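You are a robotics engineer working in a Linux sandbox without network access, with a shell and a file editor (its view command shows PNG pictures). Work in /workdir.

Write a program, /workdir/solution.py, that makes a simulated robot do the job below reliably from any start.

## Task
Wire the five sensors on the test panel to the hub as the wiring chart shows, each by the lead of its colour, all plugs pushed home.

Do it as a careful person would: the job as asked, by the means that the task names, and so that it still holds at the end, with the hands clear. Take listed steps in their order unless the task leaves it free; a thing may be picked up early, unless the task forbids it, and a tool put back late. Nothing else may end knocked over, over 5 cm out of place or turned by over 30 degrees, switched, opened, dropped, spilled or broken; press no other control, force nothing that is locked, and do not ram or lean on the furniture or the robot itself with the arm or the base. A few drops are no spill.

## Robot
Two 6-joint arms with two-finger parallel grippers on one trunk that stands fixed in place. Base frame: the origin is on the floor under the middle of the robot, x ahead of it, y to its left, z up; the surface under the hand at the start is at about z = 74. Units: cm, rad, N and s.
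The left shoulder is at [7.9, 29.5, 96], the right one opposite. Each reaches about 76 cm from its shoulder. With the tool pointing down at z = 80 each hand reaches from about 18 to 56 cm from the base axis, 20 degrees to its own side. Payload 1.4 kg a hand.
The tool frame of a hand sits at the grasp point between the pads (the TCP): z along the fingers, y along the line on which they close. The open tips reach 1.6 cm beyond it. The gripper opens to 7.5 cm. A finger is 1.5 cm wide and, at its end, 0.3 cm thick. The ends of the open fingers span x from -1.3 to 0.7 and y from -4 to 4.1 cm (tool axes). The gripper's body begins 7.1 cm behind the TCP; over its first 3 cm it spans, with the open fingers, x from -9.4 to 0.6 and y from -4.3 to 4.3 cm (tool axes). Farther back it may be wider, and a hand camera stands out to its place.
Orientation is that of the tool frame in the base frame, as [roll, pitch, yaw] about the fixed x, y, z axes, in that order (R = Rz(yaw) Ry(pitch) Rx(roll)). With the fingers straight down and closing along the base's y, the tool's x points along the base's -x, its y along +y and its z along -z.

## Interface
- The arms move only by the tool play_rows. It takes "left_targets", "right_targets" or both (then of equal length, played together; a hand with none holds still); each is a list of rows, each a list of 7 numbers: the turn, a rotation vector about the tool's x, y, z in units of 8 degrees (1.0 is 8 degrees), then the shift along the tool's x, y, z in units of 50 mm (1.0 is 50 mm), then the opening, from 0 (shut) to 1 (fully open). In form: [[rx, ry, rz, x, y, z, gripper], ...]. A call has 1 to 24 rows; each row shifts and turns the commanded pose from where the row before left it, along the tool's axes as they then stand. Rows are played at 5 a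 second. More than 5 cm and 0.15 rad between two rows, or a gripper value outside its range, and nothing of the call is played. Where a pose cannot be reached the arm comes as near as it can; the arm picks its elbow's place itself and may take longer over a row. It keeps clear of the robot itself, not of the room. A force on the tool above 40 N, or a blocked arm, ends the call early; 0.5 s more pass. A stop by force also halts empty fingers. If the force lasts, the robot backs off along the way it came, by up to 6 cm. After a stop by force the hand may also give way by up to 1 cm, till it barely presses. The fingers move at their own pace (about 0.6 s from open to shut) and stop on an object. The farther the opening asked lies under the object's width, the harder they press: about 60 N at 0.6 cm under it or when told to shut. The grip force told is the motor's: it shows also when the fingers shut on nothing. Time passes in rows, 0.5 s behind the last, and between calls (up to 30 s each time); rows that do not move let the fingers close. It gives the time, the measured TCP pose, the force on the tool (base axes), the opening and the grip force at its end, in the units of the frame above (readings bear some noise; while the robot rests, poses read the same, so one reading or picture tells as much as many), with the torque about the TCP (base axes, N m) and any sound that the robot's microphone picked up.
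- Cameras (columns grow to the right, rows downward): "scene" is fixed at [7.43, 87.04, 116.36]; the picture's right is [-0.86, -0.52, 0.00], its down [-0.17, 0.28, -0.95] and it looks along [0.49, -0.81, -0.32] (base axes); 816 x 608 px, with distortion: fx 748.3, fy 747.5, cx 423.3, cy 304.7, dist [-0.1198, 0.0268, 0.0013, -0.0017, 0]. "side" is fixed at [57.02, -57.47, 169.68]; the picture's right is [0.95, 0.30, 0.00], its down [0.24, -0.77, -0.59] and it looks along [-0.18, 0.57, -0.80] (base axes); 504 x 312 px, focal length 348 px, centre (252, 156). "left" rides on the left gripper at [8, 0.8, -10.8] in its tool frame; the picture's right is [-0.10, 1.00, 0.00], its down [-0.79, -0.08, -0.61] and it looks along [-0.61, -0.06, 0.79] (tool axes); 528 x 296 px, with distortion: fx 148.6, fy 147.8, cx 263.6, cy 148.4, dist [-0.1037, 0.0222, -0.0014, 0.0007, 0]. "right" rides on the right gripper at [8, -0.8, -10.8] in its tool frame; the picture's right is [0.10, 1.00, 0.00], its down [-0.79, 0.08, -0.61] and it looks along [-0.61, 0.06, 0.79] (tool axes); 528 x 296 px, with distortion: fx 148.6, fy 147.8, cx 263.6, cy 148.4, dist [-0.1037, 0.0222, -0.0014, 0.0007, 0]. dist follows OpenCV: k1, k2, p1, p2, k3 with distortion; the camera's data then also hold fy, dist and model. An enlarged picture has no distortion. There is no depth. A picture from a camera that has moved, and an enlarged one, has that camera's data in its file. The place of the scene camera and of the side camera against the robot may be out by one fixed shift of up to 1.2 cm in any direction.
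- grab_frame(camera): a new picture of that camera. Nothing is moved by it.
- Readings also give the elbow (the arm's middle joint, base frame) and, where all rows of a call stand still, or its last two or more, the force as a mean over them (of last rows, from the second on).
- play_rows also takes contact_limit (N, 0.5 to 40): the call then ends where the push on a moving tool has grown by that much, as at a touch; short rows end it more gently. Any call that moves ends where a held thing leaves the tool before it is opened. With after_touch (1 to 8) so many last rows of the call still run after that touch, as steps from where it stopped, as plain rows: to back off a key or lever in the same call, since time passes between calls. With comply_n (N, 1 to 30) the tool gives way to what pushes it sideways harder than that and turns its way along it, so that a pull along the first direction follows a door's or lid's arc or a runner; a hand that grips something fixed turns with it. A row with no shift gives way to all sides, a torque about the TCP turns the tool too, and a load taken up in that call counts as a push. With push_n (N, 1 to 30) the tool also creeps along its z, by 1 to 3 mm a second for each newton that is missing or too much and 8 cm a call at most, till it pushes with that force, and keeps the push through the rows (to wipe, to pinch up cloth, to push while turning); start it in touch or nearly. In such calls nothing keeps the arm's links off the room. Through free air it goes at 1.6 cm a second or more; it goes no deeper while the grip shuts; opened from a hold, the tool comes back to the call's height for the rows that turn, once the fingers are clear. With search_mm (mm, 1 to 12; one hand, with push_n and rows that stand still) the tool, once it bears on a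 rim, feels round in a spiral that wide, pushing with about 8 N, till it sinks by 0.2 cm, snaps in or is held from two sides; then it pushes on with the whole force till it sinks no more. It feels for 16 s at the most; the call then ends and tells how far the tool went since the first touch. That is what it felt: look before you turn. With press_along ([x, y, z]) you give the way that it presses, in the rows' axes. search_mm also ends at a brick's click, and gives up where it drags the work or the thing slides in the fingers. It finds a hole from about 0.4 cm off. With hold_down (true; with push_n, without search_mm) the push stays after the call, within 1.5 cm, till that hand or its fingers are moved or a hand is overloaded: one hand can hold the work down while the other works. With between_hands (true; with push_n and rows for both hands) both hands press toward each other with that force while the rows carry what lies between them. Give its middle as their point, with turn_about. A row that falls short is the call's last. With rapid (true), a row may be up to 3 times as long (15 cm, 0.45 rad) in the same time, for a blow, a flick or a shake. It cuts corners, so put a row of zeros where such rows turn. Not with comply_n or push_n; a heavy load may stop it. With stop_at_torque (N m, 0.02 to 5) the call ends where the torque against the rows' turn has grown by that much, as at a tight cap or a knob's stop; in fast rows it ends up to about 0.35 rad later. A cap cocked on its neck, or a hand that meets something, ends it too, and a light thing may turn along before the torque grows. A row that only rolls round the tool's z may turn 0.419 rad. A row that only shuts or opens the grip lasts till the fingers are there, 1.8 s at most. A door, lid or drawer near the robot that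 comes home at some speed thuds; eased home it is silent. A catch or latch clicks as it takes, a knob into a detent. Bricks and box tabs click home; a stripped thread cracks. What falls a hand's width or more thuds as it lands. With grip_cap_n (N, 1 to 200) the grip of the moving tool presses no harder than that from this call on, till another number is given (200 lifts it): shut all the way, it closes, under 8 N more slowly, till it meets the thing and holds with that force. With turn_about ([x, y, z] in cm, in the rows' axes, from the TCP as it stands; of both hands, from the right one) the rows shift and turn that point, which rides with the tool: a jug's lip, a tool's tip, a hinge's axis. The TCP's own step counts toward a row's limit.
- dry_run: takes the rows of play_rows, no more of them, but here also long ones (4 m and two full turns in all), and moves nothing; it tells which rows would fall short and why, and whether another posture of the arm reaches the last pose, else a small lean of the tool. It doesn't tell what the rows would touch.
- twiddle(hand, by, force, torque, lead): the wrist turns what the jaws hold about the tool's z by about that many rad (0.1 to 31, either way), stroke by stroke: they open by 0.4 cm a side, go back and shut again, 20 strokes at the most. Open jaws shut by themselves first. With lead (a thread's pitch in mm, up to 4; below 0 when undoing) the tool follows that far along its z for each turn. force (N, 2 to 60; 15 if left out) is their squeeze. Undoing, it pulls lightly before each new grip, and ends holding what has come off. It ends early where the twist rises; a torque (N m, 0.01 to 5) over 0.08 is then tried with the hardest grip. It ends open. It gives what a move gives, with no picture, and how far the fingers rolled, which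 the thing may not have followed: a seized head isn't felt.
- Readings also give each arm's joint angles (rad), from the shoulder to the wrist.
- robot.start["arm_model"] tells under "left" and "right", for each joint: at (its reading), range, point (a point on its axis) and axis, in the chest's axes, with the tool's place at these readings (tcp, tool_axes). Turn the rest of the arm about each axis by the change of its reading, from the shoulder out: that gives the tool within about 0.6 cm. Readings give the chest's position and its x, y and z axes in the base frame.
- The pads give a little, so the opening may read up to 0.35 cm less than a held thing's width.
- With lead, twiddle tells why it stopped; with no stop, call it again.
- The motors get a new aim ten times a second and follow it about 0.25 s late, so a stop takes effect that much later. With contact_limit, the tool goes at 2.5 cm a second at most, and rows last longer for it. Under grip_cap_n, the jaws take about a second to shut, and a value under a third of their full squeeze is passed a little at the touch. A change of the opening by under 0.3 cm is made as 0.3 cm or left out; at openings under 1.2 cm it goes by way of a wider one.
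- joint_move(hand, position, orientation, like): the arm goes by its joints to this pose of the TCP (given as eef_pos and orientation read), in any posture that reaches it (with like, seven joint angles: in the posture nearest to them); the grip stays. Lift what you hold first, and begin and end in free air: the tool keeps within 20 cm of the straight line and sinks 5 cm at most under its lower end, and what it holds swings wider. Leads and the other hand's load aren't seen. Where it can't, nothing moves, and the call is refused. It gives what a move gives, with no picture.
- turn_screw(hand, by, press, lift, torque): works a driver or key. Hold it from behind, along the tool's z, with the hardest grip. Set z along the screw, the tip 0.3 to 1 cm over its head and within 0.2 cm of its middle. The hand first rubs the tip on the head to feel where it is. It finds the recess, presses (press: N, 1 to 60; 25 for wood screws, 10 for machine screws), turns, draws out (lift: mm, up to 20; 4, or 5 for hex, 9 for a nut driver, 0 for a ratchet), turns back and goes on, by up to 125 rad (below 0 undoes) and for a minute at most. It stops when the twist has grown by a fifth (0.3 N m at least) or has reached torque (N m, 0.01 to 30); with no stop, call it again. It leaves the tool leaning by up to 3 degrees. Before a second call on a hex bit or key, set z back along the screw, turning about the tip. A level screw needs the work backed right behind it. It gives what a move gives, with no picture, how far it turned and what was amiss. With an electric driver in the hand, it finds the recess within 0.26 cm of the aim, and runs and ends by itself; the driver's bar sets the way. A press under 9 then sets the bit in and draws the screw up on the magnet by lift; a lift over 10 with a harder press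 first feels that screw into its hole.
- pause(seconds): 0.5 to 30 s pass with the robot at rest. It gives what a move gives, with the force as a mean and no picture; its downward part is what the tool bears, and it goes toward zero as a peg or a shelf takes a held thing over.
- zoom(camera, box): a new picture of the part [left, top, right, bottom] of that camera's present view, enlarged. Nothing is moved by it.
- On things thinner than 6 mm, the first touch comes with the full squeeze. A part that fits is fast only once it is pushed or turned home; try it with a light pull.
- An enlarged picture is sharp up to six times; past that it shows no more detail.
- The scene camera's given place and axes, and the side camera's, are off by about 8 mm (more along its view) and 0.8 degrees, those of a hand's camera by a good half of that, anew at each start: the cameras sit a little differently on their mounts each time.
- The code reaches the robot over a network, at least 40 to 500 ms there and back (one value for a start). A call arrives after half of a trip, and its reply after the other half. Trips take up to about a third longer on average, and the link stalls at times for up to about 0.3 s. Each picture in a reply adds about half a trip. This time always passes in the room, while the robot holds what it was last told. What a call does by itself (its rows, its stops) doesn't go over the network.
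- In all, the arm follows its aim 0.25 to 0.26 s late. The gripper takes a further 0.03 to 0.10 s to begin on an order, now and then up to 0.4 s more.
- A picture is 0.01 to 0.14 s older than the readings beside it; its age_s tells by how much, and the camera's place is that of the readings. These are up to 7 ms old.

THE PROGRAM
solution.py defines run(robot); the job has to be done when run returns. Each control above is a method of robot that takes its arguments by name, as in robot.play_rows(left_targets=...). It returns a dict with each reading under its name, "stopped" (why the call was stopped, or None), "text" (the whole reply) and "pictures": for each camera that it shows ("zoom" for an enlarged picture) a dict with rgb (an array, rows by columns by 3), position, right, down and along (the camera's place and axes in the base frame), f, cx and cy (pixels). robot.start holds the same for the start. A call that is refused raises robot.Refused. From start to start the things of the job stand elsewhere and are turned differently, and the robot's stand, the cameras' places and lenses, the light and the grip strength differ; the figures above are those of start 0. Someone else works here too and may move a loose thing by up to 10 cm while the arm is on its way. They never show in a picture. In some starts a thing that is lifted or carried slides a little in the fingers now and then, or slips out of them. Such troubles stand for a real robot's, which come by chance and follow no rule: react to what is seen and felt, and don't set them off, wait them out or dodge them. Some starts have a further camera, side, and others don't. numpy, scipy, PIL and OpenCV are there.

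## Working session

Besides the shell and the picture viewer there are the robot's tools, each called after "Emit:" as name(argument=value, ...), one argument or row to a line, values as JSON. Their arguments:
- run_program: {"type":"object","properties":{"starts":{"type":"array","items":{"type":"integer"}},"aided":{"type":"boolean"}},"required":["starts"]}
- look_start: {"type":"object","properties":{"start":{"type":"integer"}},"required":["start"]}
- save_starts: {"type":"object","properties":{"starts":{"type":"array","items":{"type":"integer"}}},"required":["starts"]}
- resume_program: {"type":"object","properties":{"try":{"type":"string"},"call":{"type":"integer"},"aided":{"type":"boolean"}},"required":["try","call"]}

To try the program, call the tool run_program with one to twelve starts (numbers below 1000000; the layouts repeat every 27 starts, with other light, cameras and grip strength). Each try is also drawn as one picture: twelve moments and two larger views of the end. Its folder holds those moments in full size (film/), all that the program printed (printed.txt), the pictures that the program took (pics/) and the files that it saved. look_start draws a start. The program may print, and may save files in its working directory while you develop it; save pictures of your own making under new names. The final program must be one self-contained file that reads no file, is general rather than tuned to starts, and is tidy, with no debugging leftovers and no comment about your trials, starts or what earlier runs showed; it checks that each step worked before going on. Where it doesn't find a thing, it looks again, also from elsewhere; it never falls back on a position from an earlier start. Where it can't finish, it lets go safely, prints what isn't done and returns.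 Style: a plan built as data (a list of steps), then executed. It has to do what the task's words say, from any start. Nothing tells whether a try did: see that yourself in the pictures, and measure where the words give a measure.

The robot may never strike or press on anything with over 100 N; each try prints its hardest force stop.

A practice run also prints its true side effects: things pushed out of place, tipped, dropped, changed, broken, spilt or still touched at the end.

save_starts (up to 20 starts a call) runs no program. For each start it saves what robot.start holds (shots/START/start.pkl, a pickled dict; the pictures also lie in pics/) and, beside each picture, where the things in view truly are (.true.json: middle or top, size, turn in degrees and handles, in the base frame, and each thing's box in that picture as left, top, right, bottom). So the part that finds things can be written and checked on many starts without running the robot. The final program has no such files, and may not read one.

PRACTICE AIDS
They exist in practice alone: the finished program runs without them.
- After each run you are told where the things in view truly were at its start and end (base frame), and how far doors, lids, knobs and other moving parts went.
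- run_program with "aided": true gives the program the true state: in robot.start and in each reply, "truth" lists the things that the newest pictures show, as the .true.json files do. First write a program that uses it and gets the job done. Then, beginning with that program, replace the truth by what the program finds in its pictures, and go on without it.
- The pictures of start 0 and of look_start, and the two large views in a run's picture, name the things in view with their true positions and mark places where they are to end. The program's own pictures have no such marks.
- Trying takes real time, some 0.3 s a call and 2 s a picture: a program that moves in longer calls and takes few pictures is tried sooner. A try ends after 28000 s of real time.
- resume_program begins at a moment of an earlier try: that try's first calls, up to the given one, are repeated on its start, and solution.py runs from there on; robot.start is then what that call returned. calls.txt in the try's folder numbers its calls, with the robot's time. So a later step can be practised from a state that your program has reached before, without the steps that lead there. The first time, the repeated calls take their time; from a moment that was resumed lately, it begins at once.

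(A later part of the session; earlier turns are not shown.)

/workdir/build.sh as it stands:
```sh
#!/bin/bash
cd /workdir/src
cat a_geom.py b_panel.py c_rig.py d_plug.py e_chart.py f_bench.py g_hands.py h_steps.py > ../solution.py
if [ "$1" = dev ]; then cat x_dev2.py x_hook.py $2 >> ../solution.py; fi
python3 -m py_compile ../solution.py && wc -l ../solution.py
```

Emit:
run_program(
  starts=[417,418,419,420,421,422,423,424,425,426,427,428],
)

```text
start 417: the program ran to its end; ended at 680 s after 431 calls; force stops 0; side effects: none; picture: runs/030_start417/film.png
truly, at the start (base frame, cm): yellow lead middle [33.6, 3.4, 74.3]; yellow plug middle [44.0, 1.2, 74.7], turned -117.0 degrees; yellow plug middle [41.5, -3.8, 74.7], turned -117.0 degrees; orange lead middle [33.0, -22.8, 74.3]; orange plug middle [43.5, -24.8, 74.7], turned -117.0 degrees; orange plug middle [41.0, -29.8, 74.7], turned -117.0 degrees; green lead middle [32.3, 22.0, 74.3]; green plug middle [39.8, 29.1, 74.7], turned -64.0 degrees; green plug middle [43.2, 24.2, 74.7], turned -66.0 degrees; purple lead middle [32.2, 18.0, 74.5]; purple plug middle [42.5, 18.7, 74.8], turned -101.0 degrees; purple plug middle [42.2, 14.2, 74.7], turned -98.0 degrees; black lead middle [32.8, -14.1, 74.3]; black plug middle [43.1, -11.5, 74.7], turned -90.0 degrees; black plug middle [43.1, -17.1, 74.7], turned -90.0 degrees; wiring chart middle [71.1, -3.3, 87.3], turned -81.0 degrees
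truly, at the end (base frame, cm): yellow lead middle [39.3, 13.0, 76.7]; yellow plug middle [47.6, 6.3, 78.0], turned -90.0 degrees; yellow plug middle [47.6, 20.5, 78.0], turned -90.0 degrees; orange lead middle [39.1, 5.0, 76.3]; orange plug middle [47.6, 15.5, 78.0], turned -90.0 degrees; orange plug middle [47.6, -5.1, 78.0], turned -90.0 degrees; green lead middle [39.8, -0.2, 77.3]; green plug middle [47.6, -10.5, 78.0], turned -90.0 degrees; green plug middle [47.6, 10.1, 78.0], turned -90.0 degrees; purple lead middle [39.5, -6.7, 76.8]; purple plug middle [47.6, -15.5, 78.0], turned -90.0 degrees; purple plug middle [47.6, 2.5, 78.0], turned -89.0 degrees; black lead middle [38.7, -11.0, 76.4]; black plug middle [47.6, -1.3, 78.0], turned -90.0 degrees; black plug middle [47.6, -20.5, 78.0], turned -90.0 degrees

start 418: the program ran to its end; ended at 619 s after 446 calls; force stops 1, the hardest at 40 N; side effects: none; picture: runs/030_start418/film.png
truly, at the start (base frame, cm): yellow lead middle [34.8, -11.9, 74.3]; yellow plug middle [44.6, -7.9, 74.7], turned -83.0 degrees; yellow plug middle [45.4, -13.4, 74.7], turned -83.0 degrees; orange lead middle [42.1, -36.8, 74.3]; orange plug middle [52.3, -39.9, 74.7], turned -122.0 degrees; orange plug middle [49.4, -44.6, 74.7], turned -122.0 degrees; green lead middle [30.7, 19.3, 74.3]; green plug middle [41.3, 18.9, 74.7], turned -107.0 degrees; green plug middle [39.7, 13.6, 74.7], turned -107.0 degrees; purple lead middle [31.3, 1.4, 74.3]; purple plug middle [40.9, 6.2, 74.7], turned -79.0 degrees; purple plug middle [42.0, 0.7, 74.7], turned -79.0 degrees; black lead middle [31.6, -24.1, 74.3]; black plug middle [41.6, -20.6, 74.7], turned -85.0 degrees; black plug middle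 [42.1, -26.2, 74.7], turned -85.0 degrees
truly, at the end (base frame, cm): yellow lead middle [39.2, 3.0, 76.8]; yellow plug middle [47.7, -3.7, 78.0], turned -90.0 degrees; yellow plug middle [47.6, 10.5, 78.0], turned -90.0 degrees; orange lead middle [39.0, -5.0, 76.4]; orange plug middle [47.6, 5.5, 78.0], turned -90.0 degrees; orange plug middle [47.6, -15.1, 78.0], turned -90.0 degrees; green lead middle [39.7, -10.1, 77.4]; green plug middle [47.6, -20.5, 78.0], turned -90.0 degrees; green plug middle [47.6, 0.1, 78.0], turned -90.0 degrees; purple lead middle [39.5, -16.6, 76.8]; purple plug middle [47.6, -25.5, 78.0], turned -90.0 degrees; purple plug middle [47.6, -7.5, 78.0], turned -90.0 degrees; black lead middle [38.7, -21.0, 76.4]; black plug middle [47.6, -11.3, 78.0], turned -90.0 degrees; black plug middle [47.6, -30.5, 78.0], turned -90.0 degrees

start 419: the program ran to its end; ended at 602 s after 436 calls; force stops 0; side effects: none; picture: runs/030_start419/film.png
truly, at the start (base frame, cm): yellow lead middle [30.8, 4.1, 74.3]; yellow plug middle [41.4, 4.6, 74.7], turned -103.0 degrees; yellow plug middle [40.2, -0.9, 74.7], turned -103.0 degrees; orange lead middle [29.4, -27.8, 74.3]; orange plug middle [39.9, -25.5, 74.7], turned -93.0 degrees; orange plug middle [39.6, -31.1, 74.7], turned -93.0 degrees; green lead middle [32.9, 23.0, 74.3]; green plug middle [43.1, 25.9, 74.7], turned -89.0 degrees; green plug middle [43.2, 20.3, 74.7], turned -89.0 degrees; purple lead middle [28.6, 14.0, 74.3]; purple plug middle [39.0, 16.0, 74.7], turned -94.0 degrees; purple plug middle [38.6, 10.4, 74.7], turned -94.0 degrees; black lead middle [32.4, -18.4, 74.3]; black plug middle [42.0, -13.6, 74.7], turned -78.0 degrees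; black plug middle [43.1, -19.1, 74.7], turned -78.0 degrees
truly, at the end (base frame, cm): yellow lead middle [39.2, 13.1, 76.8]; yellow plug middle [47.7, 6.3, 78.0], turned -90.0 degrees; yellow plug middle [47.6, 20.5, 78.0], turned -90.0 degrees; orange lead middle [39.0, 5.0, 76.4]; orange plug middle [47.6, 15.5, 78.0], turned -90.0 degrees; orange plug middle [47.6, -5.1, 78.0], turned -90.0 degrees; green lead middle [39.8, -0.2, 77.3]; green plug middle [47.7, -10.5, 78.0], turned -90.0 degrees; green plug middle [47.6, 10.1, 78.0], turned -90.0 degrees; purple lead middle [39.4, -6.7, 76.7]; purple plug middle [47.6, -15.5, 78.0], turned -90.0 degrees; purple plug middle [47.6, 2.5, 78.0], turned -90.0 degrees; black lead middle [38.7, -11.0, 76.3]; black plug middle [47.6, -1.3, 78.0], turned -90.0 degrees; black plug middle [47.6, -20.5, 78.0], turned -90.0 degrees

start 420: the program ran to its end; ended at 716 s after 454 calls; force stops 0; side effects: none; picture: runs/030_start420/film.png
truly, at the start (base frame, cm): yellow lead middle [40.9, 7.9, 74.3]; yellow plug middle [51.6, 9.6, 74.7], turned -99.0 degrees; yellow plug middle [50.7, 4.1, 74.7], turned -99.0 degrees; orange lead middle [34.0, -22.8, 74.3]; orange plug middle [44.5, -20.9, 74.7], turned -95.0 degrees; orange plug middle [44.0, -26.5, 74.7], turned -95.0 degrees; green lead middle [45.2, 32.8, 74.3]; green plug middle [52.7, 40.4, 74.7], turned -60.0 degrees; green plug middle [55.5, 35.5, 74.7], turned -60.0 degrees; purple lead middle [34.7, 19.0, 74.3]; purple plug middle [45.1, 16.9, 74.7], turned -116.0 degrees; purple plug middle [42.7, 11.9, 74.7], turned -116.0 degrees; black lead middle [39.6, -6.6, 74.3]; black plug middle [50.3, -5.7, 74.7], turned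 -100.0 degrees; black plug middle [49.3, -11.2, 74.7], turned -100.0 degrees
truly, at the end (base frame, cm): yellow lead middle [44.3, 18.0, 76.7]; yellow plug middle [52.6, 11.3, 78.0], turned -90.0 degrees; yellow plug middle [52.6, 25.5, 78.0], turned -90.0 degrees; orange lead middle [44.0, 9.9, 76.4]; orange plug middle [52.6, 20.5, 78.0], turned -89.0 degrees; orange plug middle [52.6, -0.1, 78.0], turned -90.0 degrees; green lead middle [44.8, 4.8, 77.3]; green plug middle [52.6, -5.5, 78.0], turned -90.0 degrees; green plug middle [52.6, 15.1, 78.0], turned -89.0 degrees; purple lead middle [44.5, -1.7, 76.8]; purple plug middle [52.6, -10.5, 78.0], turned -89.0 degrees; purple plug middle [52.6, 7.5, 78.0], turned -90.0 degrees; black lead middle [43.7, -6.0, 76.4]; black plug middle [52.6, 3.7, 78.0], turned -90.0 degrees; black plug middle [52.6, -15.5, 78.0], turned -90.0 degrees

start 421: the program ran to its end; ended at 689 s after 505 calls; force stops 1, the hardest at 40 N; side effects: none; picture: runs/030_start421/film.png
truly, at the start (base frame, cm): yellow lead middle [36.3, -14.0, 74.3]; yellow plug middle [46.8, -11.9, 74.7], turned -93.0 degrees; yellow plug middle [46.4, -17.5, 74.7], turned -93.0 degrees; orange lead middle [52.0, -46.9, 74.3]; orange plug middle [62.5, -45.2, 74.7], turned -96.0 degrees; orange plug middle [61.9, -50.8, 74.7], turned -96.0 degrees; green lead middle [36.9, 16.2, 74.3]; green plug middle [47.5, 17.5, 74.7], turned -98.0 degrees; green plug middle [46.7, 12.0, 74.7], turned -98.0 degrees; purple lead middle [40.3, 7.2, 74.3]; purple plug middle [50.6, 4.5, 74.7], turned -120.0 degrees; purple plug middle [47.9, -0.3, 74.7], turned -120.0 degrees; black lead middle [33.2, -27.8, 74.3]; black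 plug middle [43.1, -24.0, 74.7], turned -84.0 degrees; black plug middle [43.7, -29.6, 74.7], turned -84.0 degrees
truly, at the end (base frame, cm): yellow lead middle [44.3, -2.0, 76.7]; yellow plug middle [52.6, -8.7, 78.0], turned -90.0 degrees; yellow plug middle [52.6, 5.5, 78.0], turned -90.0 degrees; orange lead middle [44.0, -10.0, 76.4]; orange plug middle [52.6, 0.5, 78.0], turned -90.0 degrees; orange plug middle [52.6, -20.1, 78.0], turned -90.0 degrees; green lead middle [44.8, -15.2, 77.3]; green plug middle [52.6, -25.5, 78.0], turned -90.0 degrees; green plug middle [52.6, -4.9, 78.0], turned -90.0 degrees; purple lead middle [44.5, -21.7, 76.8]; purple plug middle [52.6, -30.5, 78.0], turned -90.0 degrees; purple plug middle [52.6, -12.5, 78.0], turned -90.0 degrees; black lead middle [43.7, -26.0, 76.3]; black plug middle [52.6, -16.3, 78.0], turned -90.0 degrees; black plug middle [52.6, -35.5, 78.0], turned -90.0 degrees
plug_in black P 1 - the black plug did not snap into P

start 422: the program ran to its end; ended at 552 s after 432 calls; force stops 0; side effects: none; picture: runs/030_start422/film.png
truly, at the start (base frame, cm): yellow lead middle [38.3, 5.6, 74.3]; yellow plug middle [48.6, 8.4, 74.7], turned -90.0 degrees; yellow plug middle [48.6, 2.8, 74.7], turned -90.0 degrees; orange lead middle [40.0, -19.3, 74.3]; orange plug middle [50.2, -16.2, 74.7], turned -88.0 degrees; orange plug middle [50.3, -21.8, 74.7], turned -88.0 degrees; green lead middle [35.1, 30.2, 74.3]; green plug middle [45.5, 32.3, 74.7], turned -94.0 degrees; green plug middle [45.2, 26.7, 74.7], turned -94.0 degrees; purple lead middle [32.1, 18.7, 74.3]; purple plug middle [42.7, 17.3, 74.7], turned -112.0 degrees; purple plug middle [40.6,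 12.2, 74.7], turned -112.0 degrees; black lead middle [39.1, -3.9, 74.3]; black plug middle [49.4, -1.2, 74.7], turned -90.0 degrees; black plug middle [49.4, -6.8, 74.7], turned -90.0 degrees
truly, at the end (base frame, cm): yellow lead middle [44.3, 18.1, 76.7]; yellow plug middle [52.6, 11.3, 78.0], turned -90.0 degrees; yellow plug middle [52.6, 25.5, 78.0], turned -90.0 degrees; orange lead middle [44.0, 10.0, 76.4]; orange plug middle [52.6, 20.5, 78.0], turned -90.0 degrees; orange plug middle [52.6, -0.1, 78.0], turned -90.0 degrees; green lead middle [44.8, 4.9, 77.3]; green plug middle [52.6, -5.5, 78.0], turned -91.0 degrees; green plug middle [52.6, 15.1, 78.0], turned -90.0 degrees; purple lead middle [44.5, -1.7, 76.8]; purple plug middle [52.6, -10.5, 78.0], turned -90.0 degrees; purple plug middle [52.6, 7.5, 78.0], turned -90.0 degrees; black lead middle [43.7, -6.0, 76.4]; black plug middle [52.6, 3.7, 78.0], turned -90.0 degrees; black plug middle [52.6, -15.5, 78.0], turned -90.0 degrees

start 423: the program ran to its end; ended at 598 s after 457 calls; force stops 1, the hardest at 40 N; side effects: none; picture: runs/030_start423/film.png
truly, at the start (base frame, cm): yellow lead middle [39.7, -0.8, 74.5]; yellow plug middle [49.8, 1.8, 74.8], turned -91.0 degrees; yellow plug middle [50.2, -3.7, 74.7], turned -92.0 degrees; orange lead middle [38.1, -24.6, 74.3]; orange plug middle [48.7, -24.6, 74.7], turned -105.0 degrees; orange plug middle [47.3, -30.0, 74.7], turned -105.0 degrees; green lead middle [34.6, 32.6, 74.3]; green plug middle [44.7, 29.2, 74.7], turned -124.0 degrees; green plug middle [41.6, 24.6, 74.7], turned -124.0 degrees; purple lead middle [40.9, 5.2, 74.3]; purple plug middle [49.3, 11.8, 74.7], turned -66.0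 degrees; purple plug middle [51.5, 6.7, 74.7], turned -67.0 degrees; black lead middle [41.4, -13.5, 74.3]; black plug middle [52.1, -13.7, 74.7], turned -106.0 degrees; black plug middle [50.5, -19.0, 74.7], turned -106.0 degrees
truly, at the end (base frame, cm): yellow lead middle [44.3, 13.0, 76.7]; yellow plug middle [52.6, 6.3, 78.0], turned -90.0 degrees; yellow plug middle [52.6, 20.5, 78.0], turned -89.0 degrees; orange lead middle [44.0, 5.0, 76.4]; orange plug middle [52.6, 15.5, 78.0], turned -89.0 degrees; orange plug middle [52.6, -5.1, 78.0], turned -90.0 degrees; green lead middle [44.7, -0.2, 77.4]; green plug middle [52.6, -10.5, 78.0], turned -90.0 degrees; green plug middle [52.6, 10.1, 78.0], turned -90.0 degrees; purple lead middle [44.5, -6.8, 76.8]; purple plug middle [52.6, -15.5, 78.0], turned -90.0 degrees; purple plug middle [52.6, 2.5, 78.0], turned -89.0 degrees; black lead middle [43.7, -11.0, 76.4]; black plug middle [52.6, -1.3, 78.0], turned -90.0 degrees; black plug middle [52.6, -20.5, 78.0], turned -90.0 degrees

start 424: the program ran to its end; ended at 681 s after 428 calls; force stops 0; side effects: none; picture: runs/030_start424/film.png
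truly, at the start (base frame, cm): yellow lead middle [34.7, -4.1, 74.4]; yellow plug middle [45.6, -2.0, 74.8], turned -90.0 degrees; yellow plug middle [44.4, -7.1, 74.7], turned -89.0 degrees; orange lead middle [34.8, -34.8, 74.3]; orange plug middle [45.4, -33.4, 74.7], turned -98.0 degrees; orange plug middle [44.6, -39.0, 74.7], turned -98.0 degrees; green lead middle [36.6, 24.6, 74.3]; green plug middle [46.9, 21.7, 74.7], turned -121.0 degrees; green plug middle [44.0, 16.9, 74.7], turned -121.0 degrees; purple lead middle [34.3, -2.2, 74.6]; purple plug middle [36.9, 7.6, 74.7], turned -34.0 degrees; purple plug middle [43.7, 4.7, 74.7], turned -46.0 degrees; black lead middle [33.7, -15.6, 74.3]; black plug middle [44.2, -14.1, 74.7], turned -97.0 degrees; black plug middle [43.6, -19.7, 74.7], turned -97.0 degrees
truly, at the end (base frame, cm): yellow lead middle [44.2, 8.0, 76.8]; yellow plug middle [52.6, 1.3, 78.0], turned -90.0 degrees; yellow plug middle [52.6, 15.5, 78.0], turned -90.0 degrees; orange lead middle [44.0, 0.0, 76.6]; orange plug middle [52.6, 10.5, 78.0], turned -90.0 degrees; orange plug middle [52.6, -10.1, 78.0], turned -91.0 degrees; green lead middle [44.8, -5.2, 77.5]; green plug middle [52.6, -15.5, 78.0], turned -90.0 degrees; green plug middle [52.6, 5.1, 78.0], turned -90.0 degrees; purple lead middle [44.5, -11.7, 76.8]; purple plug middle [52.6, -20.5, 78.0], turned -90.0 degrees; purple plug middle [52.6, -2.5, 78.0], turned -90.0 degrees; black lead middle [43.6, -16.0, 76.5]; black plug middle [52.6, -6.3, 78.0], turned -89.0 degrees; black plug middle [52.6, -25.5, 78.0], turned -90.0 degrees

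start 425: the program ran to its end; ended at 597 s after 421 calls; force stops 0; side effects: none; picture: runs/030_start425/film.png
truly, at the start (base frame, cm): yellow lead middle [37.9, -4.5, 74.6]; yellow plug middle [46.8, -1.6, 74.9], turned 116.0 degrees; yellow plug middle [48.0, -7.0, 74.7], turned 69.0 degrees; orange lead middle [39.5, -26.6, 74.3]; orange plug middle [49.6, -30.0, 74.7], turned -123.0 degrees; orange plug middle [46.6, -34.6, 74.7], turned -123.0 degrees; green lead middle [33.8, 21.6, 74.3]; green plug middle [44.1, 24.2, 74.7], turned -91.0 degrees; green plug middle [44.0, 18.6, 74.7], turned -91.0 degrees; purple lead middle [39.5, 6.3, 74.3]; purple plug middle [49.7, 9.3, 74.7], turned -89.0 degrees; purple plug middle [49.9, 3.7, 74.7], turned -89.0 degrees; black lead middle [38.7, -16.6, 74.3]; black plug middle [48.9, -18.1, 74.7], turned -115.0 degrees; black plug middle [47.3, -23.6, 74.7], turned -117.0 degrees
truly, at the end (base frame, cm): yellow lead middle [45.1, 7.3, 76.9]; yellow plug middle [52.6, 1.3, 78.0], turned 91.0 degrees; yellow plug middle [52.6, 15.5, 78.0], turned 91.0 degrees; orange lead middle [44.3, -0.4, 76.1]; orange plug middle [52.6, 10.5, 78.0], turned -90.0 degrees; orange plug middle [52.6, -10.1, 78.0], turned -90.0 degrees; green lead middle [45.0, -5.2, 77.0]; green plug middle [52.6, -15.5, 78.0], turned -90.0 degrees; green plug middle [52.6, 5.1, 78.0], turned -90.0 degrees; purple lead middle [44.5, -11.6, 76.8]; purple plug middle [52.6, -20.5, 78.0], turned -90.0 degrees; purple plug middle [52.6, -2.5, 78.0], turned -90.0 degrees; black lead middle [43.7, -16.1, 76.3]; black plug middle [52.6, -6.3, 78.0], turned -90.0 degrees; black plug middle [52.6, -25.5, 78.0], turned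 -90.0 degrees

start 426: the program ran to its end; ended at 766 s after 452 calls; force stops 0; side effects: none; picture: runs/030_start426/film.png
truly, at the start (base frame, cm): yellow lead middle [31.6, 5.4, 74.3]; yellow plug middle [41.8, 2.4, 74.7], turned -121.0 degrees; yellow plug middle [38.9, -2.4, 74.7], turned -121.0 degrees; orange lead middle [38.8, -29.0, 74.3]; orange plug middle [49.2, -31.8, 74.7], turned -120.0 degrees; orange plug middle [46.3, -36.6, 74.7], turned -120.0 degrees; green lead middle [33.0, 35.1, 74.3]; green plug middle [43.7, 34.6, 74.7], turned -108.0 degrees; green plug middle [42.0, 29.3, 74.7], turned -108.0 degrees; purple lead middle [31.7, 16.6, 74.3]; purple plug middle [42.4, 16.7, 74.7], turned -104.0 degrees; purple plug middle [41.0, 11.3, 74.7], turned -104.0 degrees; black lead middle [32.7, -19.7, 74.3]; black plug middle [41.1, -13.2, 74.7], turned -67.0 degrees; black plug middle [43.3, -18.3, 74.7], turned -67.0 degrees
truly, at the end (base frame, cm): yellow lead middle [39.3, 13.0, 76.7]; yellow plug middle [47.6, 6.3, 78.0], turned -90.0 degrees; yellow plug middle [47.6, 20.5, 78.0], turned -90.0 degrees; orange lead middle [39.0, 4.9, 76.4]; orange plug middle [47.6, 15.5, 78.0], turned -90.0 degrees; orange plug middle [47.6, -5.1, 78.0], turned -90.0 degrees; green lead middle [39.8, -0.2, 77.3]; green plug middle [47.6, -10.5, 78.0], turned -90.0 degrees; green plug middle [47.6, 10.1, 78.0], turned -90.0 degrees; purple lead middle [39.5, -6.7, 76.8]; purple plug middle [47.6, -15.5, 78.0], turned -90.0 degrees; purple plug middle [47.6, 2.5, 78.0], turned -90.0 degrees; black lead middle [38.7, -11.0, 76.4]; black plug middle [47.6, -1.3, 78.0], turned -90.0 degrees; black plug middle [47.6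, -20.5, 78.0], turned -90.0 degrees
calibrate left - the left camera does not show its fingertips clearly

start 427: the program ran to its end; ended at 872 s after 511 calls; force stops 0; side effects: none; picture: runs/030_start427/film.png
truly, at the start (base frame, cm): yellow lead middle [34.9, -9.9, 74.3]; yellow plug middle [45.3, -12.0, 74.7], turned -116.0 degrees; yellow plug middle [42.9, -17.0, 74.7], turned -116.0 degrees; orange lead middle [31.4, -37.8, 74.3]; orange plug middle [41.3, -33.8, 74.7], turned -83.0 degrees; orange plug middle [42.0, -39.3, 74.7], turned -83.0 degrees; green lead middle [54.4, 17.5, 74.3]; green plug middle [64.3, 21.3, 74.7], turned -84.0 degrees; green plug middle [64.9, 15.7, 74.7], turned -84.0 degrees; purple lead middle [35.3, -0.8, 74.3]; purple plug middle [44.5, 4.7, 74.7], turned -74.0 degrees; purple plug middle [46.0, -0.6, 74.7], turned -74.0 degrees; black lead middle [33.6, -22.9, 74.3]; black plug middle [44.1, -21.3, 74.7], turned -97.0 degrees; black plug middle [43.5, -26.9, 74.7], turned -97.0 degrees
truly, at the end (base frame, cm): yellow lead middle [39.2, -2.0, 76.8]; yellow plug middle [47.6, -8.7, 78.0], turned -90.0 degrees; yellow plug middle [47.6, 5.5, 78.0], turned -90.0 degrees; orange lead middle [39.1, -10.1, 76.5]; orange plug middle [47.6, 0.5, 78.0], turned -90.0 degrees; orange plug middle [47.6, -20.1, 78.0], turned -59.0 degrees; green lead middle [39.7, -15.1, 77.7]; green plug middle [47.6, -25.5, 78.0], turned -90.0 degrees; green plug middle [47.6, -4.9, 78.0], turned -90.0 degrees; purple lead middle [39.5, -21.6, 76.8]; purple plug middle [47.6, -30.5, 78.0], turned -90.0 degrees; purple plug middle [47.6, -12.5, 78.0], turned -90.0 degrees; black lead middle [38.6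, -26.0, 76.5]; black plug middle [47.6, -16.3, 78.0], turned -90.0 degrees; black plug middle [47.6, -35.5, 78.0], turned -90.0 degrees
calibrate right - the right camera does not show its fingertips clearly

start 428: the program ran to its end; ended at 568 s after 432 calls; force stops 0; side effects: none; picture: runs/030_start428/film.png
truly, at the start (base frame, cm): yellow lead middle [33.6, -11.6, 74.3]; yellow plug middle [43.6, -7.9, 74.7], turned -85.0 degrees; yellow plug middle [44.1, -13.5, 74.7], turned -85.0 degrees; orange lead middle [31.1, -43.8, 74.3]; orange plug middle [38.8, -36.4, 74.7], turned -61.0 degrees; orange plug middle [41.5, -41.3, 74.7], turned -61.0 degrees; green lead middle [35.5, 11.5, 74.3]; green plug middle [43.3, 18.8, 74.7], turned -62.0 degrees; green plug middle [45.9, 13.8, 74.7], turned -62.0 degrees; purple lead middle [25.9, -3.7, 74.3]; purple plug middle [34.8, 2.2, 74.7], turned -72.0 degrees; purple plug middle [36.5, -3.1, 74.7], turned -72.0 degrees; black lead middle [35.6, -20.7, 74.3]; black plug middle [46.1, -19.0, 74.7], turned -96.0 degrees; black plug middle [45.6, -24.5, 74.7], turned -96.0 degrees
truly, at the end (base frame, cm): yellow lead middle [39.2, 3.0, 76.7]; yellow plug middle [47.6, -3.7, 78.0], turned -91.0 degrees; yellow plug middle [47.6, 10.5, 78.0], turned -90.0 degrees; orange lead middle [39.0, -5.0, 76.4]; orange plug middle [47.6, 5.5, 78.0], turned -90.0 degrees; orange plug middle [47.6, -15.1, 78.0], turned -90.0 degrees; green lead middle [39.7, -10.1, 77.4]; green plug middle [47.6, -20.5, 78.0], turned -90.0 degrees; green plug middle [47.6, 0.1, 78.0], turned -90.0 degrees; purple lead middle [39.5, -16.6, 76.8]; purple plug middle [47.6, -25.5, 78.0], turned -90.0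 degrees; purple plug middle [47.6, -7.5, 78.0], turned -90.0 degrees; black lead middle [38.7, -21.0, 76.4]; black plug middle [47.6, -11.3, 78.0], turned -90.0 degrees; black plug middle [47.6, -30.5, 78.0], turned -90.0 degrees
calibrate right - the right camera does not show its fingertips clearly
```

```bash
cd /workdir && grep -il "force\|stop" runs/030_start418/calls.txt runs/030_start418/printed.txt; grep -h "force on the tool" runs/02[0-8]*/out.txt | cut -c1-120 | head -30; ./build.sh dev
```

```text
  [76 t=96.8 play_rows l n=12 {'contact_limit': 5}] [42.05, -10.29, 76.9] F=[0.2, 0.2, -0.1] gap=2.98 stopped in row 12 
  [83 t=117.8 play_rows l n=11 {'contact_limit': 5}] [37.82, 36.19, 76.99] F=[-0.4, 0.4, 0.3] gap=0.19 stopped in row 11
  [103 t=140.8 play_rows r n=13 {'contact_limit': 5}] [40.87, -18.35, 75.47] F=[-0.9, 1.2, 1.6] gap=3.01 stopped in row 
  [116 t=155.8 play_rows r n=20 ] [46.18, -25.57, 78.7] F=[2.9, 1.1, -5.8] gap=1.36 stopped in row 9 (right hand): the f
  [129 t=173.2 play_rows r n=12 {'contact_limit': 5}] [41.85, -14.13, 75.51] F=[0.3, 0.2, 0.1] gap=2.98 stopped in row 1
  [155 t=208.3 play_rows l n=11 {'contact_limit': 5}] [39.86, 2.93, 77.19] F=[-1.3, 0.9, 0.6] gap=2.98 stopped in row 10
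  [184 t=247.4 play_rows r n=12 {'contact_limit': 5}] [43.01, 7.56, 75.7] F=[-0.7, -0.2, 0.2] gap=2.98 stopped in row 12
  [208 t=279.3 play_rows r n=13 {'contact_limit': 5}] [46.35, -36.57, 75.45] F=[0.2, 0.3, 0.8] gap=2.98 stopped in row 1
  [251 t=340.9 play_rows l n=11 {'contact_limit': 5}] [33.91, 7.06, 76.36] F=[0.2, -0.9, -0.4] gap=2.98 stopped in row 1
  [272 t=376.1 play_rows r n=12 {'contact_limit': 5}] [36.67, 3.58, 75.67] F=[0.4, 0.5, 0.9] gap=2.98 stopped in row 10 
  [299 t=413.2 play_rows l n=12 {'contact_limit': 5}] [44.53, 20.46, 77.02] F=[-0.2, 1.6, 1.3] gap=3.01 stopped in row 1
  [340 t=462.5 play_rows r n=12 {'contact_limit': 5}] [41.97, 19.3, 75.9] F=[-0.2, 0.1, -0.1] gap=2.98 stopped in row 12
  [370 t=501.5 play_rows l n=12 {'contact_limit': 5}] [39.62, 37.44, 76.97] F=[0.5, 1.1, 1.5] gap=2.98 stopped in row 10
  [398 t=539.0 play_rows r n=11 {'contact_limit': 5}] [36.89, 22.8, 76.07] F=[1.0, 1.7, 1.0] gap=2.98 stopped in row 10 
  [69 t=89.7 play_rows l n=12 {'contact_limit': 5}] [36.24, -8.41, 76.32] F=[0.7, 1.3, -0.3] gap=2.99 stopped in row 10 
  [76 t=110.5 play_rows l n=11 {'contact_limit': 5}] [34.38, 38.71, 76.1] F=[0.1, 0.5, 0.1] gap=1.36 stopped in row 9 (l
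  [94 t=132.3 play_rows r n=12 {'contact_limit': 5}] [36.28, -18.39, 76.41] F=[0.2, 0.1, 0.4] gap=2.99 stopped in row 10
  [118 t=163.2 play_rows r n=11 {'contact_limit': 5}] [39.92, -15.56, 76.64] F=[-0.9, 0.6, 0.6] gap=2.96 stopped in row 
  [144 t=198.8 play_rows l n=11 {'contact_limit': 5}] [42.06, 5.84, 76.17] F=[0.5, -1.7, 0.8] gap=2.96 stopped in row 10
  [171 t=237.3 play_rows r n=11 {'contact_limit': 5}] [43.47, 10.65, 76.79] F=[-0.1, -0.2, 0.5] gap=2.96 stopped in row 
  [195 t=268.6 play_rows r n=12 {'contact_limit': 5}] [36.51, -41.31, 76.62] F=[-0.6, 0.6, 1.1] gap=2.96 stopped in row 
  [226 t=322.5 play_rows r n=12 {'contact_limit': 5}] [33.56, 5.94, 76.74] F=[-0.6, 1.4, 0.9] gap=2.96 stopped in row 10
  [251 t=359.6 play_rows l n=12 {'contact_limit': 5}] [42.9, 26.28, 76.05] F=[-0.3, 0.1, 0.7] gap=2.96 stopped in row 11
  [279 t=400.4 play_rows r n=12 {'contact_limit': 5}] [37.88, 23.91, 77.04] F=[0.0, -0.3, 0.3] gap=2.96 stopped in row 1
  [304 t=435.1 play_rows l n=12 {'contact_limit': 5}] [34.65, 38.33, 76.09] F=[-0.1, 0.1, 0.0] gap=2.96 stopped in row 1
  [331 t=470.5 play_rows l n=13 {'contact_limit': 5}] [32.46, 33.21, 75.84] F=[0.1, -0.4, -0.6] gap=2.96 stopped in row 
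  [67 t=83.7 play_rows l n=12 {'contact_limit': 5}] [40.23, -12.49, 75.71] F=[0.8, -3.6, 0.9] gap=3.02 stopped in row 11
  [92 t=124.2 play_rows r n=13 {'contact_limit': 5}] [41.15, -27.97, 75.89] F=[0.3, 0.7, 0.6] gap=2.99 stopped in row 11
  [120 t=153.6 play_rows r n=12 {'contact_limit': 5}] [43.22, -23.73, 75.83] F=[-0.1, -1.3, 0.9] gap=2.99 stopped in row
  [152 t=194.0 play_rows r n=12 {'contact_limit': 5}] [37.99, 1.98, 76.19] F=[-0.9, 0.4, 1.4] gap=2.99 stopped in row 11
1721 ../solution.py
```

Emit:
run_program(
  starts=[410,418,421,423,429,430,431],
)

```text
start 410: the program ran to its end; ended at 727 s after 480 calls; force stops 0; side effects: none; picture: runs/031_start410/film.png
truly, at the start (base frame, cm): yellow lead middle [34.5, -7.4, 74.5]; yellow plug middle [43.3, -2.4, 74.7], turned -75.0 degrees; yellow plug middle [44.8, -4.9, 74.8], turned -65.0 degrees; orange lead middle [42.3, -27.6, 74.3]; orange plug middle [52.8, -29.7, 74.7], turned -116.0 degrees; orange plug middle [50.3, -34.7, 74.7], turned -116.0 degrees; green lead middle [35.3, 24.6, 74.3]; green plug middle [45.9, 23.4, 74.7], turned -111.0 degrees; green plug middle [43.8, 18.2, 74.7], turned -111.0 degrees; purple lead middle [41.5, 2.0, 74.3]; purple plug middle [51.3, 5.2, 74.7], turned -80.0 degrees; purple plug middle [52.3, -0.3, 74.7], turned -80.0 degrees; black lead middle [35.8, -9.3, 74.5]; black plug middle [46.1, -11.9, 74.7], turned -120.0 degrees; black plug middle [43.4, -16.8, 74.7], turned -118.0 degrees
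truly, at the end (base frame, cm): yellow lead middle [44.2, 8.1, 76.8]; yellow plug middle [52.6, 1.3, 78.0], turned -91.0 degrees; yellow plug middle [52.6, 15.5, 78.0], turned -90.0 degrees; orange lead middle [44.0, 0.0, 76.6]; orange plug middle [52.6, 10.5, 78.0], turned -90.0 degrees; orange plug middle [52.6, -10.1, 78.0], turned -90.0 degrees; green lead middle [44.7, -5.2, 77.5]; green plug middle [52.6, -15.5, 78.0], turned -90.0 degrees; green plug middle [52.6, 5.1, 78.0], turned -90.0 degrees; purple lead middle [47.1, -12.5, 77.2]; purple plug middle [52.6, -20.5, 78.1], turned 88.0 degrees; purple plug middle [52.6, -2.5, 78.0], turned 91.0 degrees; black lead middle [43.7, -16.0, 76.4]; black plug middle [52.6, -6.3, 78.0], turned -90.0 degrees; black plug middle [52.6, -25.5, 78.0], turned -90.0 degrees

start 418: the program ran to its end; ended at 600 s after 426 calls; force stops 0; side effects: none; picture: runs/031_start418/film.png
truly, at the start (base frame, cm): yellow lead middle [34.8, -11.9, 74.3]; yellow plug middle [44.6, -7.9, 74.7], turned -83.0 degrees; yellow plug middle [45.4, -13.4, 74.7], turned -83.0 degrees; orange lead middle [42.1, -36.8, 74.3]; orange plug middle [52.3, -39.9, 74.7], turned -122.0 degrees; orange plug middle [49.4, -44.6, 74.7], turned -122.0 degrees; green lead middle [30.7, 19.3, 74.3]; green plug middle [41.3, 18.9, 74.7], turned -107.0 degrees; green plug middle [39.7, 13.6, 74.7], turned -107.0 degrees; purple lead middle [31.3, 1.4, 74.3]; purple plug middle [40.9, 6.2, 74.7], turned -79.0 degrees; purple plug middle [42.0, 0.7, 74.7], turned -79.0 degrees; black lead middle [31.6, -24.1, 74.3]; black plug middle [41.6, -20.6, 74.7], turned -85.0 degrees; black plug middle [42.1, -26.2, 74.7],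 turned -85.0 degrees
truly, at the end (base frame, cm): yellow lead middle [39.2, 3.0, 76.7]; yellow plug middle [47.6, -3.7, 78.0], turned -90.0 degrees; yellow plug middle [47.6, 10.5, 78.0], turned -90.0 degrees; orange lead middle [39.0, -5.0, 76.4]; orange plug middle [47.6, 5.5, 78.0], turned -90.0 degrees; orange plug middle [47.6, -15.1, 78.0], turned -90.0 degrees; green lead middle [39.8, -10.2, 77.4]; green plug middle [47.6, -20.5, 78.0], turned -90.0 degrees; green plug middle [47.6, 0.1, 78.0], turned -90.0 degrees; purple lead middle [39.5, -16.6, 76.8]; purple plug middle [47.6, -25.5, 78.1], turned -90.0 degrees; purple plug middle [47.6, -7.5, 78.0], turned -90.0 degrees; black lead middle [38.7, -21.0, 76.4]; black plug middle [47.6, -11.3, 78.0], turned -90.0 degrees; black plug middle [47.6, -30.5, 78.0], turned -90.0 degrees

start 421: the program ran to its end; ended at 618 s after 436 calls; force stops 1, the hardest at 40 N; side effects: none; picture: runs/031_start421/film.png
truly, at the start (base frame, cm): yellow lead middle [36.3, -14.0, 74.3]; yellow plug middle [46.8, -11.9, 74.7], turned -93.0 degrees; yellow plug middle [46.4, -17.5, 74.7], turned -93.0 degrees; orange lead middle [52.0, -46.9, 74.3]; orange plug middle [62.5, -45.2, 74.7], turned -96.0 degrees; orange plug middle [61.9, -50.8, 74.7], turned -96.0 degrees; green lead middle [36.9, 16.2, 74.3]; green plug middle [47.5, 17.5, 74.7], turned -98.0 degrees; green plug middle [46.7, 12.0, 74.7], turned -98.0 degrees; purple lead middle [40.3, 7.2, 74.3]; purple plug middle [50.6, 4.5, 74.7], turned -120.0 degrees; purple plug middle [47.9, -0.3, 74.7], turned -120.0 degrees; black lead middle [33.2, -27.8, 74.3]; black plug middle [43.1, -24.0, 74.7], turned -84.0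 degrees; black plug middle [43.7, -29.6, 74.7], turned -84.0 degrees
truly, at the end (base frame, cm): yellow lead middle [44.3, -2.0, 76.7]; yellow plug middle [52.6, -8.7, 78.0], turned -90.0 degrees; yellow plug middle [52.6, 5.5, 78.0], turned -90.0 degrees; orange lead middle [44.1, -10.0, 76.3]; orange plug middle [52.6, 0.5, 78.0], turned -90.0 degrees; orange plug middle [52.6, -20.1, 78.0], turned -90.0 degrees; green lead middle [44.8, -15.2, 77.3]; green plug middle [52.6, -25.5, 78.0], turned -90.0 degrees; green plug middle [52.6, -4.9, 78.0], turned -90.0 degrees; purple lead middle [44.5, -21.6, 76.8]; purple plug middle [52.6, -30.5, 78.0], turned -91.0 degrees; purple plug middle [52.6, -12.5, 78.0], turned -90.0 degrees; black lead middle [43.7, -26.0, 76.3]; black plug middle [52.6, -16.3, 78.0], turned -90.0 degrees; black plug middle [52.7, -35.5, 78.0], turned -90.0 degrees

start 423: the program ran to its end; ended at 567 s after 440 calls; force stops 0; side effects: none; picture: runs/031_start423/film.png
truly, at the start (base frame, cm): yellow lead middle [39.7, -0.8, 74.5]; yellow plug middle [49.8, 1.8, 74.8], turned -91.0 degrees; yellow plug middle [50.2, -3.7, 74.7], turned -92.0 degrees; orange lead middle [38.1, -24.6, 74.3]; orange plug middle [48.7, -24.6, 74.7], turned -105.0 degrees; orange plug middle [47.3, -30.0, 74.7], turned -105.0 degrees; green lead middle [34.6, 32.6, 74.3]; green plug middle [44.7, 29.2, 74.7], turned -124.0 degrees; green plug middle [41.6, 24.6, 74.7], turned -124.0 degrees; purple lead middle [40.9, 5.2, 74.3]; purple plug middle [49.3, 11.8, 74.7], turned -66.0 degrees; purple plug middle [51.5, 6.7, 74.7], turned -67.0 degrees; black lead middle [41.4, -13.5, 74.3]; black plug middle [52.1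, -13.7, 74.7], turned -106.0 degrees; black plug middle [50.5, -19.0, 74.7], turned -106.0 degrees
truly, at the end (base frame, cm): yellow lead middle [44.3, 13.0, 76.7]; yellow plug middle [52.6, 6.3, 78.0], turned -90.0 degrees; yellow plug middle [52.6, 20.5, 78.0], turned -89.0 degrees; orange lead middle [44.0, 5.0, 76.4]; orange plug middle [52.6, 15.5, 78.0], turned -89.0 degrees; orange plug middle [52.6, -5.1, 78.0], turned -90.0 degrees; green lead middle [44.7, -0.3, 77.4]; green plug middle [52.6, -10.5, 78.0], turned -90.0 degrees; green plug middle [52.6, 10.1, 78.0], turned -89.0 degrees; purple lead middle [44.5, -6.7, 76.8]; purple plug middle [52.6, -15.5, 78.0], turned -90.0 degrees; purple plug middle [52.6, 2.5, 78.0], turned -89.0 degrees; black lead middle [43.7, -11.1, 76.4]; black plug middle [52.6, -1.3, 78.0], turned -89.0 degrees; black plug middle [52.6, -20.5, 78.0], turned -90.0 degrees

start 429: the program ran to its end; ended at 670 s after 435 calls; force stops 0; side effects: none; picture: runs/031_start429/film.png
truly, at the start (base frame, cm): yellow lead middle [30.2, -11.5, 74.3]; yellow plug middle [39.6, -6.3, 74.7], turned -76.0 degrees; yellow plug middle [40.9, -11.8, 74.7], turned -76.0 degrees; orange lead middle [45.3, -49.2, 74.3]; orange plug middle [53.2, -42.0, 74.7], turned -63.0 degrees; orange plug middle [55.8, -47.0, 74.7], turned -63.0 degrees; green lead middle [42.9, 27.1, 74.3]; green plug middle [53.2, 24.1, 74.7], turned -121.0 degrees; green plug middle [50.3, 19.3, 74.7], turned -121.0 degrees; purple lead middle [29.4, 1.6, 74.3]; purple plug middle [39.2, 5.8, 74.7], turned -82.0 degrees; purple plug middle [39.9, 0.2, 74.7], turned -82.0 degrees; black lead middle [33.3, -25.2, 74.3]; black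 plug middle [43.4, -21.7, 74.7], turned -86.0 degrees; black plug middle [43.8, -27.3, 74.7], turned -86.0 degrees
truly, at the end (base frame, cm): yellow lead middle [39.2, 3.0, 76.7]; yellow plug middle [47.6, -3.7, 78.0], turned -90.0 degrees; yellow plug middle [47.6, 10.5, 78.0], turned -90.0 degrees; orange lead middle [39.0, -5.0, 76.4]; orange plug middle [47.6, 5.5, 78.0], turned -90.0 degrees; orange plug middle [47.6, -15.1, 78.0], turned -90.0 degrees; green lead middle [39.7, -10.2, 77.4]; green plug middle [47.6, -20.5, 78.0], turned -90.0 degrees; green plug middle [47.6, 0.1, 78.0], turned -89.0 degrees; purple lead middle [39.5, -16.7, 76.8]; purple plug middle [47.6, -25.5, 78.0], turned -90.0 degrees; purple plug middle [47.6, -7.5, 78.0], turned -89.0 degrees; black lead middle [38.7, -21.1, 76.4]; black plug middle [47.6, -11.3, 78.0], turned -89.0 degrees; black plug middle [47.6, -30.5, 78.0], turned -90.0 degrees

start 430: the program ran to its end; ended at 1003 s after 673 calls; force stops 0; side effects: none; picture: runs/031_start430/film.png
truly, at the start (base frame, cm): yellow lead middle [32.2, -5.0, 74.5]; yellow plug middle [42.4, -4.4, 74.8], turned -102.0 degrees; yellow plug middle [42.2, -9.6, 74.7], turned -101.0 degrees; orange lead middle [40.3, -31.0, 74.3]; orange plug middle [50.3, -34.7, 74.7], turned -126.0 degrees; orange plug middle [47.1, -39.3, 74.7], turned -126.0 degrees; green lead middle [55.2, 19.7, 74.5]; green plug middle [64.9, 19.3, 74.7], turned -95.0 degrees; green plug middle [64.4, 13.7, 74.7], turned -95.0 degrees; purple lead middle [30.9, 2.4, 74.5]; purple plug middle [39.0, 9.7, 74.7], turned -62.0 degrees; purple plug middle [40.9, 4.6, 74.7], turned -61.0 degrees; black lead middle [30.6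, -14.2, 74.3]; black plug middle [41.1, -16.0, 74.7], turned -115.0 degrees; black plug middle [38.8, -21.1, 74.7], turned -115.0 degrees
truly, at the end (base frame, cm): yellow lead middle [39.2, 8.0, 76.8]; yellow plug middle [47.6, 1.3, 78.0], turned -90.0 degrees; yellow plug middle [47.6, 15.5, 78.0], turned -90.0 degrees; orange lead middle [39.1, 0.0, 76.3]; orange plug middle [47.6, 10.5, 78.0], turned -90.0 degrees; orange plug middle [47.7, -10.1, 78.0], turned -90.0 degrees; green lead middle [40.1, -5.3, 77.5]; green plug middle [47.6, -15.5, 78.0], turned -90.0 degrees; green plug middle [47.6, 5.1, 78.0], turned -89.0 degrees; purple lead middle [42.3, -12.2, 76.6]; purple plug middle [47.6, -20.5, 78.0], turned 90.0 degrees; purple plug middle [47.6, -2.5, 78.0], turned 90.0 degrees; black lead middle [38.8, -16.2, 76.3]; black plug middle [47.6, -6.3, 77.9], turned -89.0 degrees; black plug middle [47.6, -25.5, 78.0], turned -90.0 degrees
plug_in purple D 1 - the fingers stopped 2.3 cm short of the purple plug
plug_in purple D 1 - the fingers stopped 1.7 cm short of the purple plug
plug_in purple D 1 - the fingers closed to 0.0 cm on the purple plug
plug_in purple D 1 - the fingers closed to 1.1 cm on the purple plug

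start 431: the program ran to its end; ended at 629 s after 440 calls; force stops 0; side effects: none; picture: runs/031_start431/film.png
truly, at the start (base frame, cm): yellow lead middle [34.3, -13.9, 74.5]; yellow plug middle [42.6, -6.7, 74.7], turned -63.0 degrees; yellow plug middle [44.5, -11.9, 74.8], turned -62.0 degrees; orange lead middle [38.4, -38.6, 74.3]; orange plug middle [49.0, -37.4, 74.7], turned -99.0 degrees; orange plug middle [48.2, -42.9, 74.7], turned -99.0 degrees; green lead middle [51.4, 29.7, 74.3]; green plug middle [61.9, 28.1, 74.7], turned -114.0 degrees; green plug middle [59.7, 23.0, 74.7], turned -114.0 degrees; purple lead middle [41.3, 3.5, 74.3]; purple plug middle [51.4, 7.0, 74.7], turned -86.0 degrees; purple plug middle [51.8, 1.4, 74.7], turned -86.0 degrees; black lead middle [35.6, -16.0, 74.3]; black plug middle [46.4, -16.6, 74.7], turned -108.0 degrees; black plug middle [44.3, -21.8, 74.7], turned -107.0 degrees; wiring chart middle [75.2, -21.5, 87.3], turned -84.0 degrees
truly, at the end (base frame, cm): yellow lead middle [44.2, 3.1, 76.7]; yellow plug middle [52.6, -3.7, 78.0], turned -90.0 degrees; yellow plug middle [52.6, 10.5, 78.0], turned -90.0 degrees; orange lead middle [44.0, -5.0, 76.4]; orange plug middle [52.6, 5.5, 78.0], turned -90.0 degrees; orange plug middle [52.6, -15.1, 78.0], turned -90.0 degrees; green lead middle [44.8, -10.2, 77.4]; green plug middle [52.6, -20.5, 78.0], turned -90.0 degrees; green plug middle [52.6, 0.1, 78.0], turned -90.0 degrees; purple lead middle [44.5, -16.6, 76.8]; purple plug middle [52.6, -25.5, 78.0], turned -90.0 degrees; purple plug middle [52.6, -7.5, 78.0], turned -90.0 degrees; black lead middle [43.7, -21.0, 76.4]; black plug middle [52.7, -11.3, 78.0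], turned -90.0 degrees; black plug middle [52.6, -30.5, 78.0], turned -90.0 degrees
```

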